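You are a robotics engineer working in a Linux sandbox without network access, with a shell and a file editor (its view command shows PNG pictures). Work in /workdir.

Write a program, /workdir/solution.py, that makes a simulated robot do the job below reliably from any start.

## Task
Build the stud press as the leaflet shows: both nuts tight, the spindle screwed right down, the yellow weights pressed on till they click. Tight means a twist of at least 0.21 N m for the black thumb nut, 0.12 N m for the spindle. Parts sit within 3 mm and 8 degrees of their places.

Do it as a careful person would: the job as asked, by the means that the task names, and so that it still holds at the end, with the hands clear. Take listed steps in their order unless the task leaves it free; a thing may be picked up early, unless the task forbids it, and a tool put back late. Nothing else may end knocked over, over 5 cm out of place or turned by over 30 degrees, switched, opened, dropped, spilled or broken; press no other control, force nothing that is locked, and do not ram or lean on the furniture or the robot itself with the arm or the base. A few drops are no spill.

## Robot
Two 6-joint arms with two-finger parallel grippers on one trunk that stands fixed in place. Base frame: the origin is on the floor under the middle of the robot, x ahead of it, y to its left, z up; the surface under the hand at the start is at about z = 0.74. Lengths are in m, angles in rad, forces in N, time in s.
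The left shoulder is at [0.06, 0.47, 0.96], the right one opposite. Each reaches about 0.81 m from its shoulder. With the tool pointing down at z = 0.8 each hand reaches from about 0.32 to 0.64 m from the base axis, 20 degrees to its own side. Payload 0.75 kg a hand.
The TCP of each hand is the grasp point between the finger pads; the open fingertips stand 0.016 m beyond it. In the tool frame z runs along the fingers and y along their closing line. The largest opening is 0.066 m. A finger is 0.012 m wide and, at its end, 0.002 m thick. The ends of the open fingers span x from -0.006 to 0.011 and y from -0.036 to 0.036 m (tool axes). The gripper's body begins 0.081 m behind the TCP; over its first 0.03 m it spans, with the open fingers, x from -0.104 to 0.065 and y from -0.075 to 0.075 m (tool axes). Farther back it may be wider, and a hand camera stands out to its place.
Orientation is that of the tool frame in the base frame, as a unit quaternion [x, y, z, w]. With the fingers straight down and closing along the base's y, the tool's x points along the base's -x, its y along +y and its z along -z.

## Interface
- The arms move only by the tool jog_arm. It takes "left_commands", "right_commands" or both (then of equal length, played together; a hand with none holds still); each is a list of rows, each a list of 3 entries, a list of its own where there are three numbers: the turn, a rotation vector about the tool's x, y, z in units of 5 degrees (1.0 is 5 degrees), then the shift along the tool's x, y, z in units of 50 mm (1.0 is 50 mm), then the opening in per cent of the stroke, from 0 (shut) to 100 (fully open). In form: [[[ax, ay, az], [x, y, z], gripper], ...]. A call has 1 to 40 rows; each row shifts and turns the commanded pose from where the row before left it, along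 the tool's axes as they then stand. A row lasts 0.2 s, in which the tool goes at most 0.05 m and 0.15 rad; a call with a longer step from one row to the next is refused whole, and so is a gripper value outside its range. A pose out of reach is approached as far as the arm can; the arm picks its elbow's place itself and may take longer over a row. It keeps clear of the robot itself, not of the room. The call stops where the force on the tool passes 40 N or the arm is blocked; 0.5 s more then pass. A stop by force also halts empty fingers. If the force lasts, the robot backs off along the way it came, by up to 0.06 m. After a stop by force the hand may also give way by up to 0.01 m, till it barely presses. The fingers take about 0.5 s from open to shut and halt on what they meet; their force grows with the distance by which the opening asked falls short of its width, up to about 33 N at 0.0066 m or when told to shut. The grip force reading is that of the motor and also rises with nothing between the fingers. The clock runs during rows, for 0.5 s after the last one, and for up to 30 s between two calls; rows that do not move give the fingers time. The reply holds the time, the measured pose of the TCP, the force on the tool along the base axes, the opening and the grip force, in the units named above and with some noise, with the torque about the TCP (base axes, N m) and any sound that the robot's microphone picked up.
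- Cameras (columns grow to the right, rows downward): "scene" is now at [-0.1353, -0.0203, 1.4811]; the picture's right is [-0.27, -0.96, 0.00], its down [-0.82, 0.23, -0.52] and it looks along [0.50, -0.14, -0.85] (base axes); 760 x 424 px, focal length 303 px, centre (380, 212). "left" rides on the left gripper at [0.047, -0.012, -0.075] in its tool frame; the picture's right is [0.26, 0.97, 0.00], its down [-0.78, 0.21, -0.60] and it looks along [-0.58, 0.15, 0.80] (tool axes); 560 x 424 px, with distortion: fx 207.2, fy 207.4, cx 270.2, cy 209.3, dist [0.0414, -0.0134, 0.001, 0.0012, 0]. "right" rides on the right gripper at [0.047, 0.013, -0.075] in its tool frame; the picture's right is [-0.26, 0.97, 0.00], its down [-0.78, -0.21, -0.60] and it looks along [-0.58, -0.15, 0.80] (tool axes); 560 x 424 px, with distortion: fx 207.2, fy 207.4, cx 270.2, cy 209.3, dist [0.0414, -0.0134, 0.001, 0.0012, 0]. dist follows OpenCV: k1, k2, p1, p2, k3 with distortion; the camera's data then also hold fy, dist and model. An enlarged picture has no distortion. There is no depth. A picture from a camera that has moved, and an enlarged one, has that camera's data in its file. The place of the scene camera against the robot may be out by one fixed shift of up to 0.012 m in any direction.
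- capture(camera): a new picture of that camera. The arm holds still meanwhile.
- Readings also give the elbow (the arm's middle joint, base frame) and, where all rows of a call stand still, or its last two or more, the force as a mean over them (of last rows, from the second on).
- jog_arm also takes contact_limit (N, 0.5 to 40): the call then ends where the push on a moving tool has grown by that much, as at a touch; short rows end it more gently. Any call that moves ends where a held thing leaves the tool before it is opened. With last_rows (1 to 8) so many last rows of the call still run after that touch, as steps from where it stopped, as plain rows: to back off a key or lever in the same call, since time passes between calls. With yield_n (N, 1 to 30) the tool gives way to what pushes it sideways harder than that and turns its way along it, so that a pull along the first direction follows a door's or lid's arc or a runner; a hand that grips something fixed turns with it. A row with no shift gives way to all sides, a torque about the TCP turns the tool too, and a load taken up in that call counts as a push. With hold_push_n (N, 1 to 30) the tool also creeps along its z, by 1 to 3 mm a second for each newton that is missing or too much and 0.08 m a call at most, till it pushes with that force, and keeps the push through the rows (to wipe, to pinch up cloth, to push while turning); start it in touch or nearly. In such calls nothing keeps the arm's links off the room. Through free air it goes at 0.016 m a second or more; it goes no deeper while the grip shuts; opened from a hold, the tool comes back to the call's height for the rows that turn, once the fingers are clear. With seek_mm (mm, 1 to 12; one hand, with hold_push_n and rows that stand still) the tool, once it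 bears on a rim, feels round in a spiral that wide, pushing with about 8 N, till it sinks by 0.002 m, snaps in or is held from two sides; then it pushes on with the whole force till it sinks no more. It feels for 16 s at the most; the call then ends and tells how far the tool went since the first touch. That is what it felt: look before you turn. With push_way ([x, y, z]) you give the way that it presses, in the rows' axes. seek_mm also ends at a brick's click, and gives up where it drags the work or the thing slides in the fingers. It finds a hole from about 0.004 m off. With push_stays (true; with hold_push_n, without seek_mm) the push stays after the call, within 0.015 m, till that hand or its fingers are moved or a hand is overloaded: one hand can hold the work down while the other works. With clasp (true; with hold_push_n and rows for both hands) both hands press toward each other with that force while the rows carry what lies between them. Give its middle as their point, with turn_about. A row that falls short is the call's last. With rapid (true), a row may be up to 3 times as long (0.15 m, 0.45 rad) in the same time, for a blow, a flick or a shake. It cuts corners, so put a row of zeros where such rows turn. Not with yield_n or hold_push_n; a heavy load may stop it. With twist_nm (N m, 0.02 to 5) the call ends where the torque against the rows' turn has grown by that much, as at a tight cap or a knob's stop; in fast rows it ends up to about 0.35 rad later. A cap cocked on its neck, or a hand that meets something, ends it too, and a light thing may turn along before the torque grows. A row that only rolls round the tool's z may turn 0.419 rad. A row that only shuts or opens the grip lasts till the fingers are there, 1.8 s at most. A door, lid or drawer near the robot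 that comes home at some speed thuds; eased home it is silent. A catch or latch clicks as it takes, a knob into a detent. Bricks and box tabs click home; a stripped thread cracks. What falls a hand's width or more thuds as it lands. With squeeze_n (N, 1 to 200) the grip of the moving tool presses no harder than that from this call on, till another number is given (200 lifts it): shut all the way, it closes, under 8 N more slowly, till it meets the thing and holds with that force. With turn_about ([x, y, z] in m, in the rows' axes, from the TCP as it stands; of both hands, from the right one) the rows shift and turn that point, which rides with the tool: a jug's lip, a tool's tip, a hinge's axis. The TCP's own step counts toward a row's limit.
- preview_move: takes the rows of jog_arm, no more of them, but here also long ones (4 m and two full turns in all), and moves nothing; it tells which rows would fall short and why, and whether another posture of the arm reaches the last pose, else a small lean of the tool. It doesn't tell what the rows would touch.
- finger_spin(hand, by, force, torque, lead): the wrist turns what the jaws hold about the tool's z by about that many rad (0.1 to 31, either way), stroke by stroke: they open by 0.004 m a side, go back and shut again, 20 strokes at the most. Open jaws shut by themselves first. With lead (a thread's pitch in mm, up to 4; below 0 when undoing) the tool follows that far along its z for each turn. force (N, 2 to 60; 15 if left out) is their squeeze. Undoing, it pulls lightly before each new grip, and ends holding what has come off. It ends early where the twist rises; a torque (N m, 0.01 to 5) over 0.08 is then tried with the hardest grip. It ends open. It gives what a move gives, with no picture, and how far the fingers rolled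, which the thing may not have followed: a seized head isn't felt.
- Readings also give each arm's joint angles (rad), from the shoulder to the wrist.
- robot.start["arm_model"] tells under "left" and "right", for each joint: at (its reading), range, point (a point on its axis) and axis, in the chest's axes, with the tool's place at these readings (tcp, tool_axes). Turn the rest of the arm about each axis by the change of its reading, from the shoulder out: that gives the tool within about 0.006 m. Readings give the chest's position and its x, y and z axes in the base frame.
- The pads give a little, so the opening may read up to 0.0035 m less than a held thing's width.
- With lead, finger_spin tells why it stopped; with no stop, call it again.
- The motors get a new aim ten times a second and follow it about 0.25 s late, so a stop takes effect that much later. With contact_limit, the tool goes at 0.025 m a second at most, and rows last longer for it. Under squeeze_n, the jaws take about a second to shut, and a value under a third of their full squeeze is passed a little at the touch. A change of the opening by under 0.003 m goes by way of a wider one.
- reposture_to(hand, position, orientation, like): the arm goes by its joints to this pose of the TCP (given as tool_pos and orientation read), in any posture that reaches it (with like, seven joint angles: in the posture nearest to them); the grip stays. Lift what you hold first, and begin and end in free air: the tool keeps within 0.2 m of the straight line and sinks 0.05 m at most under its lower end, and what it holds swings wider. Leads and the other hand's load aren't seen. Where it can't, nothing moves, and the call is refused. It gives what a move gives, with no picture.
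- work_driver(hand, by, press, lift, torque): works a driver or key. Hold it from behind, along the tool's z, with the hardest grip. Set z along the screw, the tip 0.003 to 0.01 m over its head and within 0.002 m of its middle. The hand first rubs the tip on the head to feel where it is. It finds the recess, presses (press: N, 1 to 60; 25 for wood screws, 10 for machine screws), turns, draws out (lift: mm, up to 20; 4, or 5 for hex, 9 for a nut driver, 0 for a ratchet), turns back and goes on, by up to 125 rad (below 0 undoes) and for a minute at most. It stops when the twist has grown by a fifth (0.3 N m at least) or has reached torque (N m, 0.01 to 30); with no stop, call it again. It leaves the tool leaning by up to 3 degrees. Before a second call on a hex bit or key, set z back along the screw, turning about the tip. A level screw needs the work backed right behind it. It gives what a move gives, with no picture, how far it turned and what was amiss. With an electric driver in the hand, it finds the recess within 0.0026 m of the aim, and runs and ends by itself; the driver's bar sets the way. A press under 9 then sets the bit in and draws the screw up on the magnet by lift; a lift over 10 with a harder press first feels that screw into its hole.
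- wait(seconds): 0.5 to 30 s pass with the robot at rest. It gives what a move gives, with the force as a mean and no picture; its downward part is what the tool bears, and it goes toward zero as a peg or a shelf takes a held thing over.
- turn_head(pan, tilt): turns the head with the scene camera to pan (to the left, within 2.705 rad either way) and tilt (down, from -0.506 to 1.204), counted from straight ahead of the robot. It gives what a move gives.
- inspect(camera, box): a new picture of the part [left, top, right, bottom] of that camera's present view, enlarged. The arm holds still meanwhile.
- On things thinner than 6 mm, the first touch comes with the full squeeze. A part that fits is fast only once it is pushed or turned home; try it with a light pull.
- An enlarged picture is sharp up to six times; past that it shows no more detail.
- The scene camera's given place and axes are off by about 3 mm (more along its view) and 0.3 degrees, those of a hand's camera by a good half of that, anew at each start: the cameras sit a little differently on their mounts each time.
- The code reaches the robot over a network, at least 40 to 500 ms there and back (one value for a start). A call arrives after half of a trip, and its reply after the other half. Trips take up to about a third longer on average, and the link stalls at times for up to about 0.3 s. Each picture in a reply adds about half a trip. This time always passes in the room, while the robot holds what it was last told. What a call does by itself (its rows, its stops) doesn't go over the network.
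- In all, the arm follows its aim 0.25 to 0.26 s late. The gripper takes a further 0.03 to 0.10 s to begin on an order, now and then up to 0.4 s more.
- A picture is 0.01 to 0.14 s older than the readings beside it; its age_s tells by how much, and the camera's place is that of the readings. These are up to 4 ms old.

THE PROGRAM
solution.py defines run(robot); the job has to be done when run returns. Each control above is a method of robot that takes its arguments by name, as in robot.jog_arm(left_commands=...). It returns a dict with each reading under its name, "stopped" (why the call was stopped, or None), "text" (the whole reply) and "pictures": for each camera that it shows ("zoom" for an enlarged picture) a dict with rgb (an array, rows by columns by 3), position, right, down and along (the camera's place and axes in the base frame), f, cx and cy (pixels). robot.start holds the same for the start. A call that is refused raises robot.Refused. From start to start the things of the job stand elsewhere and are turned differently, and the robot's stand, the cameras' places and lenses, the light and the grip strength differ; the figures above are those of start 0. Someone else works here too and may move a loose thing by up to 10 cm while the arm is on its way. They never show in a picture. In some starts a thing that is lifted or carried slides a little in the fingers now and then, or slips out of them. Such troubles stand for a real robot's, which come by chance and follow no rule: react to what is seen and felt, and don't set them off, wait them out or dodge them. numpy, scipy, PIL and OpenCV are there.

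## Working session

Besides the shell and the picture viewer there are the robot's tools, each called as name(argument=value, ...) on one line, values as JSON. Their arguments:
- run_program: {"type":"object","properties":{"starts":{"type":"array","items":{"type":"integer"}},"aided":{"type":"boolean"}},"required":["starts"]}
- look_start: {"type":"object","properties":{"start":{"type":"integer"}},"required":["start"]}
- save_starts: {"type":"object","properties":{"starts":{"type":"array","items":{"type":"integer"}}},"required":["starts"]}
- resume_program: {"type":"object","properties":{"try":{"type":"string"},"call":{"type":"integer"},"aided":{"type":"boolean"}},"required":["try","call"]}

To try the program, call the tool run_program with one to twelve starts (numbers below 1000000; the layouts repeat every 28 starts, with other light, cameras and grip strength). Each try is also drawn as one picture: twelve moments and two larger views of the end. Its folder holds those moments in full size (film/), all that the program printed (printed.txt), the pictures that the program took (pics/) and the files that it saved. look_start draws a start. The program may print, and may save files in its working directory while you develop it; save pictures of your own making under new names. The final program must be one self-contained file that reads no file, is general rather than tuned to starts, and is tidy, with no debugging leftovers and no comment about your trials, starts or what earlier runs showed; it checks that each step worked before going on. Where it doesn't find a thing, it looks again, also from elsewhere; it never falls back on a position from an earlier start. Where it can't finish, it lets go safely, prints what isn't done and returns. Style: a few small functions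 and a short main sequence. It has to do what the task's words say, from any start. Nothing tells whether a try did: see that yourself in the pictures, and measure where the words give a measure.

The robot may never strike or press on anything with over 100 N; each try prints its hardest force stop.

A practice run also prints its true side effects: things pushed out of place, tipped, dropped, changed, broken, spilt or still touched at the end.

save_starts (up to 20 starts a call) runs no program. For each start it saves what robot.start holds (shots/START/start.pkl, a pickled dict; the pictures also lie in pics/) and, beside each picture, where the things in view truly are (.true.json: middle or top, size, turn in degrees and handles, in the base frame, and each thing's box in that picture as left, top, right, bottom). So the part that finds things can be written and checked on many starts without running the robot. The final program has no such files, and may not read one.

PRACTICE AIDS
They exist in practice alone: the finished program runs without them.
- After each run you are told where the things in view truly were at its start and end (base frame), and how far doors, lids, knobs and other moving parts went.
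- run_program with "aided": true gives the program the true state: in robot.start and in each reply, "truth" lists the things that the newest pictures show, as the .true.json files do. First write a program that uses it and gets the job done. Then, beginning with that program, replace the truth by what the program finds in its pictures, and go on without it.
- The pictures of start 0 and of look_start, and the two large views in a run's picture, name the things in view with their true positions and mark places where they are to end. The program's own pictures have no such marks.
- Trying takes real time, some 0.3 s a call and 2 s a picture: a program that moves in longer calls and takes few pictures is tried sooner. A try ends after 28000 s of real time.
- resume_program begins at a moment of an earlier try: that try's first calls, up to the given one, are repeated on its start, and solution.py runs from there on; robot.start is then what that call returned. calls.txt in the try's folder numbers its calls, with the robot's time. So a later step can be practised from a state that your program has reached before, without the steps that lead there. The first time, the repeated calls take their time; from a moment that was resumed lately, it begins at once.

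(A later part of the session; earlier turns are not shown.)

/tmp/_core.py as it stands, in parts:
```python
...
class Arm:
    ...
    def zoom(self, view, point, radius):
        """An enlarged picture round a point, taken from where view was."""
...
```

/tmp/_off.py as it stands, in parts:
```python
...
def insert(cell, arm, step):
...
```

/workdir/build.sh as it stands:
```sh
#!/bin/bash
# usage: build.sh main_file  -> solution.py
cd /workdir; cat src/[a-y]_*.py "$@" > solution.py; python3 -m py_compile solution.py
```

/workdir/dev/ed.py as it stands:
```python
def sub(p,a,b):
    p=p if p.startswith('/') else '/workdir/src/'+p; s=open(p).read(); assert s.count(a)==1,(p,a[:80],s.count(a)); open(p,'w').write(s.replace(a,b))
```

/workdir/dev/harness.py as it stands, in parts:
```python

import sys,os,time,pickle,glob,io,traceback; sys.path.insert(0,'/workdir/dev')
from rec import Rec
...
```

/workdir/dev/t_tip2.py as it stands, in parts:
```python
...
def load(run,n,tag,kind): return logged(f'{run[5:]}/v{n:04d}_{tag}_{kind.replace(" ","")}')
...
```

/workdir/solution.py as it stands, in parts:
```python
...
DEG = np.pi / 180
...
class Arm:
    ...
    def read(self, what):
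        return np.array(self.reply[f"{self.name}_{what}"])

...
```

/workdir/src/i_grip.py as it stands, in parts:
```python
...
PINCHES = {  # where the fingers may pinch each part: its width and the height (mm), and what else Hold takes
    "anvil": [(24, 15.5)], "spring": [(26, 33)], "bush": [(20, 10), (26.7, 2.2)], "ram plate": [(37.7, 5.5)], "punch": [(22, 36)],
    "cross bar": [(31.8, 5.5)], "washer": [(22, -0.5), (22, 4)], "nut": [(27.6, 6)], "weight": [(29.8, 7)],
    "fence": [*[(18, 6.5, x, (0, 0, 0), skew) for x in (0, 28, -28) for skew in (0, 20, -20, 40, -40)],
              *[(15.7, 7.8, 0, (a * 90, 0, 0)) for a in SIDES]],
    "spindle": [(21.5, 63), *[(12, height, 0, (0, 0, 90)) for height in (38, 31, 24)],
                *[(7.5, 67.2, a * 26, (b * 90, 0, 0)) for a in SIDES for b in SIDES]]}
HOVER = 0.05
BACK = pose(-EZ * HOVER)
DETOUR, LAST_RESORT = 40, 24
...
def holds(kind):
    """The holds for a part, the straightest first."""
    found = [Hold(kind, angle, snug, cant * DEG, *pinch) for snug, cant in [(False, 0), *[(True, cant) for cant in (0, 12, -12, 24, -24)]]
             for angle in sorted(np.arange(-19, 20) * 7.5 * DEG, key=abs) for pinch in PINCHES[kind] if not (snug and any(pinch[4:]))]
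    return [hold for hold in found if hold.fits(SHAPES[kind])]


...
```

```bash
cd /workdir; ./py - <<'E'
import pickle,numpy as np
np.set_printoptions(precision=1,suppress=True)
for s,a,b in (('44',146,153),('52',111,115),('51',113,116)):
    for p in pickle.load(open(f'runs/047_start{s}/plays.pkl','rb')):
        if a<=p['call']<=b: print(s,p['call'],p['tool'][:3,3]*1000,'gap %.1f'%(p['gap']*1000),'open %.0f'%(p['opening']*1000),p['F'],p['said'][:70])
E
./py - <<'E'
import cv2,numpy as np,glob
ims=[]
for s in ('51','52','44'):
    f=sorted(glob.glob(f'/workdir/runs/047_start{s}/pics/*zoom.png'),key=lambda p:int(p.split('/')[-1].split('_')[0]))[-1]
    ims.append(cv2.resize(cv2.imread(f),(360,270)))
cv2.imwrite('/workdir/pics/m.png',np.hstack(ims))
E
```

```text
44 146 [ 348.2 -156.5  759.6] gap 41.0 open 41 [ 3.7  3.3 -1.5] right joints allow a turn about the tool's z of: [2.618, -3.316]
44 149 [ 346.1 -157.1  761. ] gap 41.0 open 41 [-3.  -1.9  0.8] right joints allow a turn about the tool's z of: [2.618, -3.316]
44 150 [ 348.2 -155.6  760.5] gap 41.0 open 41 [-2.4 -2.3  1.2] right joints allow a turn about the tool's z of: [2.618, -3.316]
44 151 [ 349.5 -155.6  761.3] gap 0.0 open 0 [-2.1 -1.9 -0.1] right joints allow a turn about the tool's z of: [2.618, -3.316]
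44 152 [ 349.9 -155.3  761. ] gap 0.0 open 0 [-0.4 -0.7  0.1] right joints allow a turn about the tool's z of: [2.618, -3.316]
52 111 [ 345.8 -186.7  762.1] gap 40.9 open 41 [-2.  -1.3 -0.5] right joints allow a turn about the tool's z of: [2.269, -3.665]
52 112 [ 347.5 -186.2  761.2] gap 40.9 open 41 [-1.2 -0.1 -1. ] right joints allow a turn about the tool's z of: [2.269, -3.84]
52 113 [ 347.7 -186.2  761.3] gap 26.1 open 0 [-0.9 -0.7  0.3] right joints allow a turn about the tool's z of: [2.269, -3.84]
52 114 [ 347.8 -186.1  761.4] gap 26.1 open 0 [-1.7 -0.1  0. ] right joints allow a turn about the tool's z of: [2.269, -3.84]
51 113 [461.2 428.  760.9] gap 41.0 open 41 [-2.1 -0.6 -0.3] left joints allow a turn about the tool's z of: [3.665, -2.269]
51 114 [461.2 428.8 760.9] gap 25.8 open 0 [-1.7 -0.6  0. ] left joints allow a turn about the tool's z of: [3.665, -2.269]
51 115 [461.3 429.  760.9] gap 25.8 open 0 [-2.5 -0.4 -0.6] left joints allow a turn about the tool's z of: [3.665, -2.269]
```

View /workdir/pics/m.png

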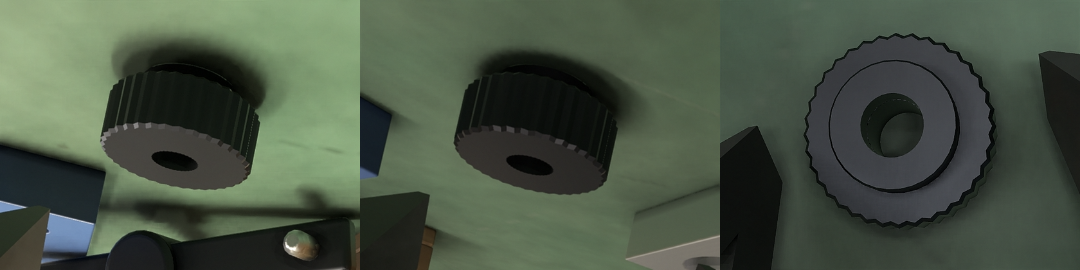

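```bash
cd /workdir; ./py - <<'E'
import sys; sys.path.insert(0,'/workdir/dev')
from ed import sub
sub('i_grip.py','''HOVER = 0.05
''','''PINCHES_FROM_BELOW = {**PINCHES, "nut": [(27.6, 8.3)]}
HOVER = 0.05
''')
sub('i_grip.py','''             for angle in sorted(np.arange(-19, 20) * 7.5 * DEG, key=abs) for pinch in PINCHES[kind] if not (snug and any(pinch[4:]))]''',
'''             for angle in sorted(np.arange(-19, 20) * 7.5 * DEG, key=abs)
             for pinch in (PINCHES_FROM_BELOW if abs(angle) > 100 * DEG else PINCHES)[kind] if not (snug and any(pinch[4:]))]''')
E
(FALL=nut,180,0,0.36,-0.2,0 ONLY=nut,anvil N=13 timeout 100 ./py dev/virt.py 041_start41/s0258_survey 2>&1 | tail -4 | cut -c1-400) &
./build.sh; ./py -c "import ast;ast.parse(open('solution.py').read());print('ok')"; diff old/solution_042.py solution.py; wait
```

```text
ok
585a586
> TIPPED_NUT = Shape(Round(27.6, 4.3, 14.3, bevel=0.7), Round(18, 0, 4.3), rims=[(8.6, z, 0, 0) for z in (0, 14.3)])
595c596
<           "punch": [(180, 0)], "cross bar": [(180, 0)], "nut": [(90, 0)]}
---
>           "punch": [(180, 0)], "cross bar": [(180, 0)], "nut": [(90, 0), (180, 0)]}
944a946,950
> def shape_at(kind, T):
>     """A part's shape. The collar on a nut's underside shows only when the nut is tipped over."""
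>     return TIPPED_NUT if kind == "nut" and lean(T) > 1 else SHAPES[kind]
> 
> 
946c952
<     """A part or an obstacle at the pose T; fitted is the step that put it on the press."""
---
>     """A part, or an obstacle with its own body, at the pose T; fitted is the step that put it on the press."""
948,949c954,955
<     def __init__(self, kind, T, shape=None):
<         self.kind, self.T, self.shape = kind, T, shape or SHAPES[kind]
---
>     def __init__(self, kind, T, body=None):
>         self.kind, self.T, self.body = kind, T, body
952a959,962
>     def shape(self):
>         return self.body or shape_at(self.kind, self.T)
> 
>     @property
1137a1148,1154
> def way_up(T, close):
>     """A nut's pose T; but turned over if the nut seems upright and the close view shows its collar on top."""
>     over = T @ pose(EZ * TIPPED_NUT.high[2], rot(EX * np.pi))
>     (_, plain), (over, collared) = (fit(TIPPED_NUT, U, [close], spreads(3)) for U in (T, over))
>     return over if lean(T) < 1 and collared > max(0.9 * plain, 0.36) else T
> 
> 
1141c1158
<     T, quality = fit(SHAPES[kind], T, views, slack(kind, T, size), [(thing.shape, thing.T) for thing in near], rounds)
---
>     T, quality = fit(shape_at(kind, T), T, views, slack(kind, T, size), [(thing.shape, thing.T) for thing in near], rounds)
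1151c1168,1171
<     """T, and the poses that look much the same: shifted a little, or turned end for end."""
---
>     """T, and the poses that look much the same: shifted a little, turned end for end or, for a nut on its rim, any way."""
>     if kind == "nut" and abs(T[2, 2]) < 0.5:
>         middle = pose(carry(T, SHAPES[kind].middle))
>         return [middle @ turned(EZ, yaw * DEG) @ inverse(middle) @ T for yaw in range(0, 360, 20)]
1323a1344,1345
>             if kind == "nut" and cell.begun and sure > FAIR:
>                 T = way_up(T, close)
1463a1486
> PINCHES_FROM_BELOW = {**PINCHES, "nut": [(27.6, 8.3)]}
1499c1522,1523
<              for angle in sorted(np.arange(-19, 20) * 7.5 * DEG, key=abs) for pinch in PINCHES[kind] if not (snug and any(pinch[4:]))]
---
>              for angle in sorted(np.arange(-19, 20) * 7.5 * DEG, key=abs)
>              for pinch in (PINCHES_FROM_BELOW if abs(angle) > 100 * DEG else PINCHES)[kind] if not (snug and any(pinch[4:]))]
start 041_start41_s0258_survey bed(31,-1,111): nutR7 nutR-142>(41,-22,lying) nutR-52 | sim 261s cpu 78s ['nut 71s']
```

```bash
cd /workdir && ls old | tail -5; python3 -m py_compile solution.py && wc -l solution.py; [ -d old/src_048 ] || cp -r src old/src_048; cp solution.py old/solution_048.py; nproc; uptime
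```

```text
src_034
src_039
src_040
src_041
src_042
2334 solution.py
2
 03:23:37 up 15:13,  0 users,  load average: 0.56, 0.61, 0.64
```

run_program(starts=[56,58,81])

```text
start 56: the program ran to its end; ended at 1980 s after 1226 calls; force stops 0; side effects: none; picture: runs/048_start56/film.png
truly, at the start (base frame, m): press bed middle [0.5, -0.135, 0.817], turned -175.0 degrees; black anvil die middle [0.564, 0.163, 0.783], turned -85.0 degrees; white fence bar middle [0.684, -0.202, 0.748], turned -10.0 degrees; ram plate middle [0.334, 0.203, 0.746], turned 82.0 degrees; steel punch die middle [0.499, 0.249, 0.751], turned -85.0 degrees; blue cross bar middle [0.414, 0.139, 0.748], turned 95.0 degrees; red rubber spring middle [0.584, -0.332, 0.762], turned -172.0 degrees; brass guide bush middle [0.32, -0.074, 0.748], turned -71.0 degrees; thick washer middle [0.358, -0.263, 0.755], turned -99.0 degrees; red rubber spring middle [0.432, -0.424, 0.762], turned 6.0 degrees; brass guide bush middle [0.626, -0.268, 0.748], turned 83.0 degrees; thick washer middle [0.413, -0.271, 0.755], turned -99.0 degrees; black thumb nut middle [0.302, -0.147, 0.747], turned 155.0 degrees; black thumb nut middle [0.48, -0.29, 0.747], turned 124.0 degrees; spindle middle [0.505, 0.35, 0.751], turned -57.0 degrees; yellow fly weight middle [0.509, -0.379, 0.753], turned -164.0 degrees
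truly, at the end (base frame, m): press bed middle [0.332, 0.001, 0.817], turned 109.0 degrees; black anvil die middle [0.338, 0.003, 0.763], turned -146.0 degrees; white fence bar middle [0.296, -0.011, 0.77], turned -71.0 degrees; ram plate middle [0.338, 0.003, 0.818], turned 109.0 degrees; steel punch die middle [0.339, 0.002, 0.819], turned -134.0 degrees; blue cross bar middle [0.338, 0.004, 0.87], turned 109.0 degrees; red rubber spring middle [0.357, -0.052, 0.784], turned -152.0 degrees; brass guide bush middle [0.357, -0.052, 0.815], turned -77.0 degrees; thick washer middle [0.319, 0.057, 0.878], turned -26.0 degrees; red rubber spring middle [0.319, 0.058, 0.784], turned -64.0 degrees; brass guide bush middle [0.319, 0.058, 0.815], turned 124.0 degrees; black thumb nut middle [0.319, 0.058, 0.887], turned -15.0 degrees; black thumb nut middle [0.357, -0.052, 0.887], turned 96.0 degrees; spindle middle [0.338, 0.004, 0.886], turned 109.0 degrees; yellow fly weight middle [0.323, 0.049, 0.929], turned -21.0 degrees; yellow fly weight middle [0.353, -0.042, 0.929], turned 164.0 degrees
That didn't work: the nut isn't where it was
That didn't work: the bush slipped out of the fingers
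The press is built.

start 58: the program ran to its end; ended at 1777 s after 1152 calls; force stops 0; side effects: none; picture: runs/048_start58/film.png
truly, at the start (base frame, m): press bed middle [0.462, -0.124, 0.817], turned -79.0 degrees; black anvil die middle [0.529, 0.1, 0.783], turned -89.0 degrees; white fence bar middle [0.303, -0.077, 0.748], turned 151.0 degrees; ram plate middle [0.314, 0.188, 0.746], turned -99.0 degrees; steel punch die middle [0.455, 0.051, 0.765], turned 58.0 degrees; blue cross bar middle [0.384, 0.114, 0.748], turned -95.0 degrees; red rubber spring middle [0.303, -0.215, 0.762], turned 68.0 degrees; brass guide bush middle [0.587, -0.144, 0.748], turned 51.0 degrees; thick washer middle [0.325, -0.456, 0.755], turned -72.0 degrees; red rubber spring middle [0.406, -0.332, 0.762], turned 147.0 degrees; brass guide bush middle [0.288, -0.157, 0.748], turned 67.0 degrees; thick washer middle [0.379, -0.438, 0.755], turned -72.0 degrees; black thumb nut middle [0.305, -0.296, 0.747], turned -158.0 degrees; black thumb nut middle [0.435, -0.274, 0.747], turned 3.0 degrees; spindle middle [0.476, 0.314, 0.751], turned 27.0 degrees; yellow fly weight middle [0.458, -0.466, 0.753], turned -145.0 degrees
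truly, at the end (base frame, m): press bed middle [0.306, -0.008, 0.817], turned -85.0 degrees; black anvil die middle [0.3, -0.008, 0.763], turned -161.0 degrees; white fence bar middle [0.344, -0.005, 0.77], turned -85.0 degrees; ram plate middle [0.3, -0.009, 0.818], turned 95.0 degrees; steel punch die middle [0.3, -0.009, 0.819], turned 47.0 degrees; blue cross bar middle [0.3, -0.008, 0.87], turned 95.0 degrees; red rubber spring middle [0.295, 0.05, 0.784], turned 117.0 degrees; brass guide bush middle [0.304, -0.066, 0.815], turned 55.0 degrees; thick washer middle [0.304, -0.066, 0.878], turned -85.0 degrees; red rubber spring middle [0.304, -0.065, 0.784], turned -164.0 degrees; brass guide bush middle [0.295, 0.049, 0.815], turned -140.0 degrees; thick washer middle [0.295, 0.05, 0.878], turned -115.0 degrees; black thumb nut middle [0.304, -0.066, 0.887], turned 160.0 degrees; black thumb nut middle [0.295, 0.05, 0.887], turned 65.0 degrees; spindle middle [0.3, -0.008, 0.887], turned 95.0 degrees; yellow fly weight middle [0.304, -0.056, 0.929], turned -50.0 degrees
The press is built.

start 81: the program ran to its end; ended at 1945 s after 1191 calls; force stops 0; side effects: none; picture: runs/048_start81/film.png
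truly, at the start (base frame, m): press bed middle [0.381, 0.148, 0.817], turned 79.0 degrees; black anvil die middle [0.523, 0.276, 0.783], turned -92.0 degrees; white fence bar middle [0.259, -0.048, 0.748], turned -80.0 degrees; ram plate middle [0.262, 0.337, 0.746], turned 103.0 degrees; steel punch die middle [0.339, 0.33, 0.765], turned -132.0 degrees; blue cross bar middle [0.385, 0.471, 0.748], turned 113.0 degrees; red rubber spring middle [0.586, -0.09, 0.762], turned -110.0 degrees; brass guide bush middle [0.656, 0.069, 0.748], turned 9.0 degrees; thick washer middle [0.251, -0.202, 0.755], turned -119.0 degrees; red rubber spring middle [0.548, 0.084, 0.762], turned -97.0 degrees; brass guide bush middle [0.51, -0.127, 0.748], turned -10.0 degrees; thick washer middle [0.3, -0.229, 0.755], turned -119.0 degrees; black thumb nut middle [0.325, 0.0, 0.747], turned -25.0 degrees; black thumb nut middle [0.369, -0.097, 0.747], turned -150.0 degrees; spindle middle [0.482, 0.473, 0.751], turned -177.0 degrees; yellow fly weight middle [0.444, -0.193, 0.753], turned 53.0 degrees
truly, at the end (base frame, m): press bed middle [0.299, 0.001, 0.817], turned 77.0 degrees; black anvil die middle [0.305, -0.001, 0.763], turned -133.0 degrees; white fence bar middle [0.262, 0.01, 0.77], turned -103.0 degrees; ram plate middle [0.305, -0.001, 0.818], turned -103.0 degrees; steel punch die middle [0.305, -0.001, 0.819], turned -146.0 degrees; blue cross bar middle [0.305, 0.0, 0.87], turned 77.0 degrees; red rubber spring middle [0.317, 0.057, 0.784], turned -79.0 degrees; brass guide bush middle [0.318, 0.056, 0.815], turned -89.0 degrees; thick washer middle [0.317, 0.056, 0.878], turned 92.0 degrees; red rubber spring middle [0.291, -0.057, 0.784], turned -126.0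 degrees; thick washer middle [0.291, -0.057, 0.878], turned -118.0 degrees; black thumb nut middle [0.317, 0.056, 0.887], turned -93.0 degrees; black thumb nut middle [0.291, -0.057, 0.887], turned 177.0 degrees; spindle middle [0.305, 0.0, 0.886], turned 77.0 degrees; yellow fly weight middle [0.316, 0.047, 0.929], turned 159.0 degrees; yellow fly weight middle [0.294, -0.047, 0.929], turned -45.0 degrees
That didn't work: the fence isn't where it was
The press is built.
```

```bash
cd /workdir; ls runs/048_start56; cat runs/048_start56/printed.txt runs/048_start58/printed.txt runs/048_start81/printed.txt; cmp solution.py old/solution_048.py && echo same
```

```text
calls.txt
film
film.png
pics
printed.txt
solution.py
That didn't work: the nut isn't where it was
That didn't work: the bush slipped out of the fingers
The press is built.
The press is built.
That didn't work: the fence isn't where it was
The press is built.
same
```

View /workdir/runs/048_start56/film.png

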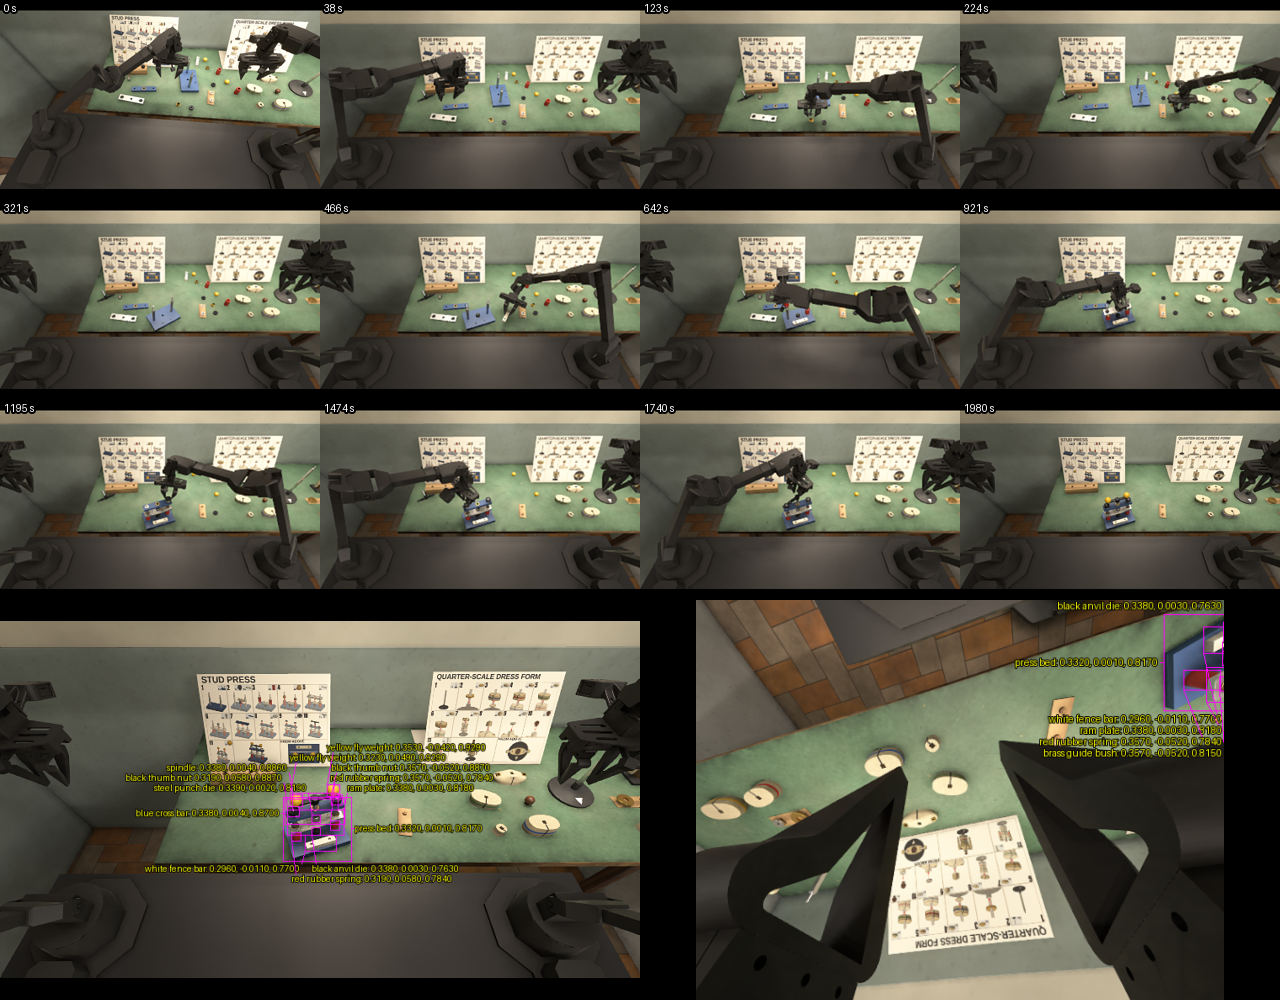

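View /workdir/runs/048_start58/film.png

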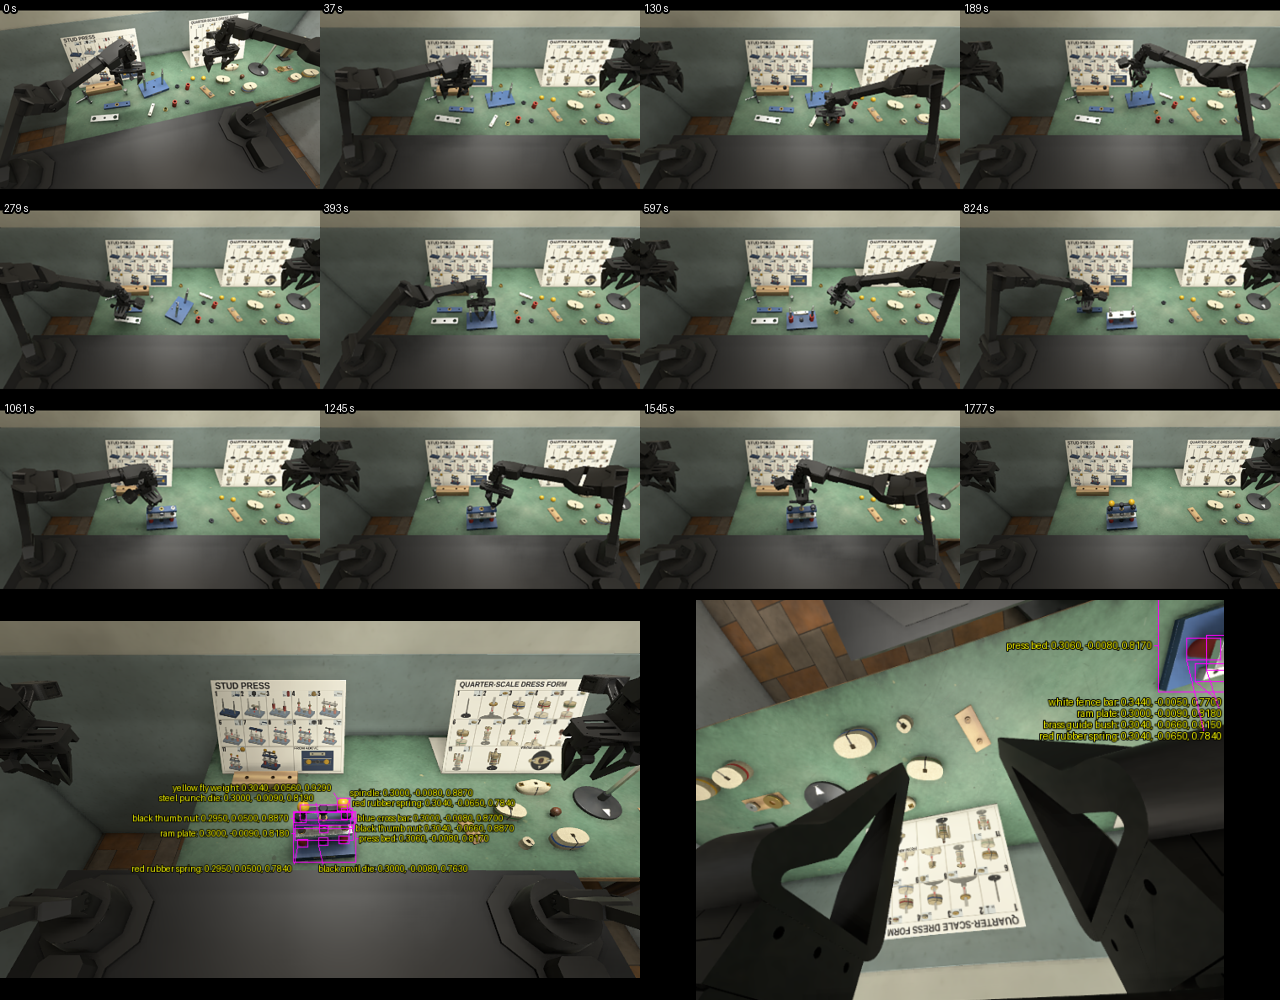

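View /workdir/runs/048_start81/film.png

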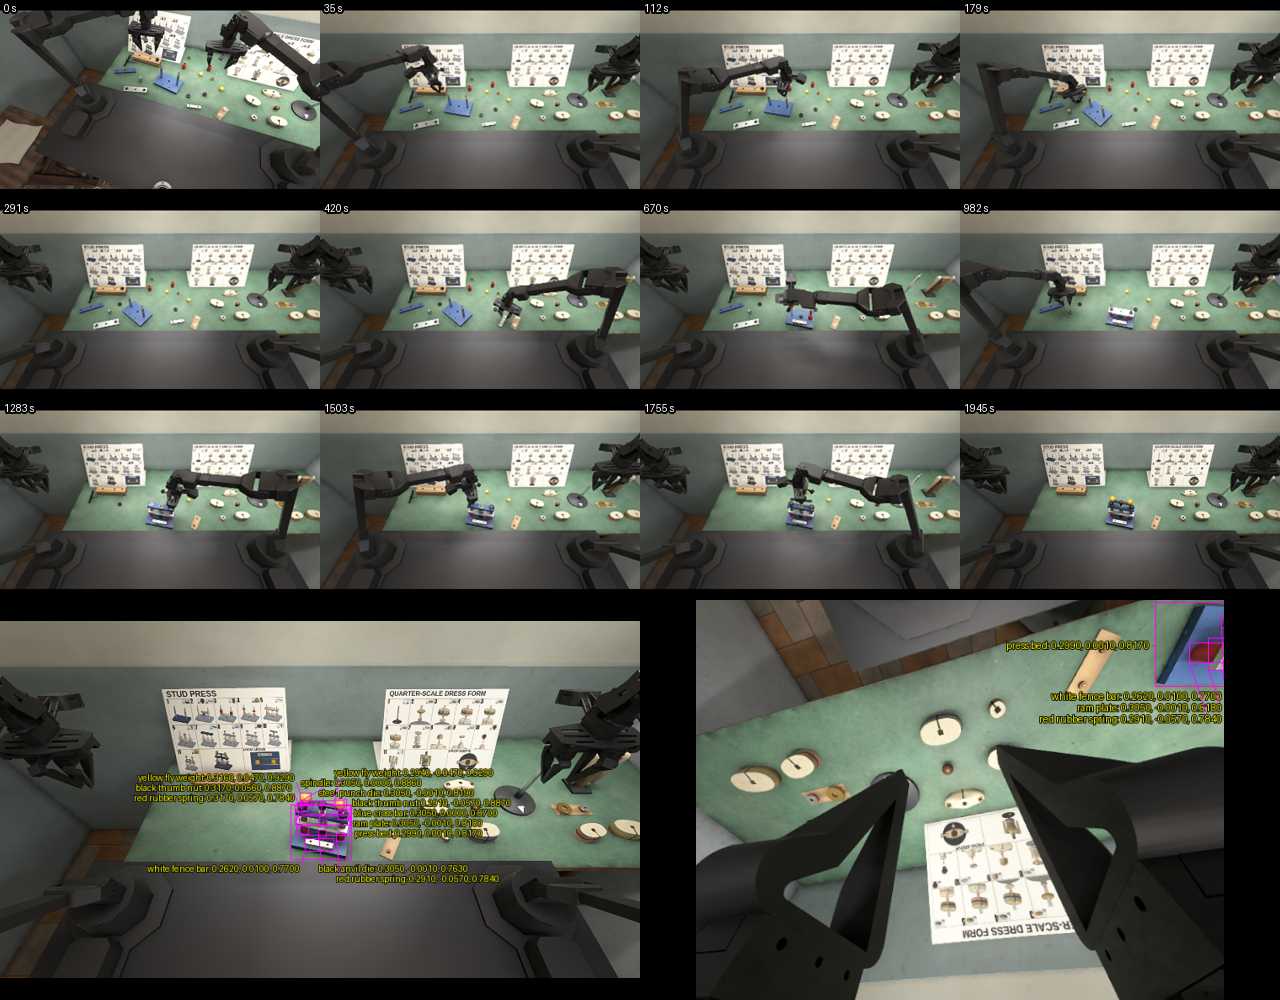

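```bash
cd /workdir; cmp solution.py runs/048_start81/solution.py && echo "identical to the tried file"; grep -nE '^(import|from) ' solution.py; grep -nEi 'open\(|imread|imwrite|pickle|np\.(load|save)|truth|debug|trial|earlier run|start [0-9]' solution.py; grep -n 'print(' solution.py; for s in 56 58 81; do echo "== $s"; grep -ciE 'click' runs/048_start$s/calls.txt; grep -iE 'thud|crack' runs/048_start$s/calls.txt | head -3; done
```

```text
identical to the tried file
7:import itertools
8:from functools import cached_property, lru_cache
10:import cv2
11:import numpy as np
12:from numpy.linalg import inv as inverse
13:from scipy.optimize import least_squares
14:from scipy.spatial import ConvexHull
15:from scipy.stats import qmc
540:            trials = np.vstack([step, step + size * part * scatter(len(step))])
541:            step = trials[sum(e.scores(trials @ spread.T, reach * part / 16) for e in edges).argmax()]
2299:            print(f"The {arm.name} hand is in trouble: {trouble}")
2313:            print(f"That didn't work: {trouble}")
2334:    print("Not done: " + ", ".join(step.kind for step in steps) if steps else "The press is built.")
== 56
0
== 58
0
== 81
0
```

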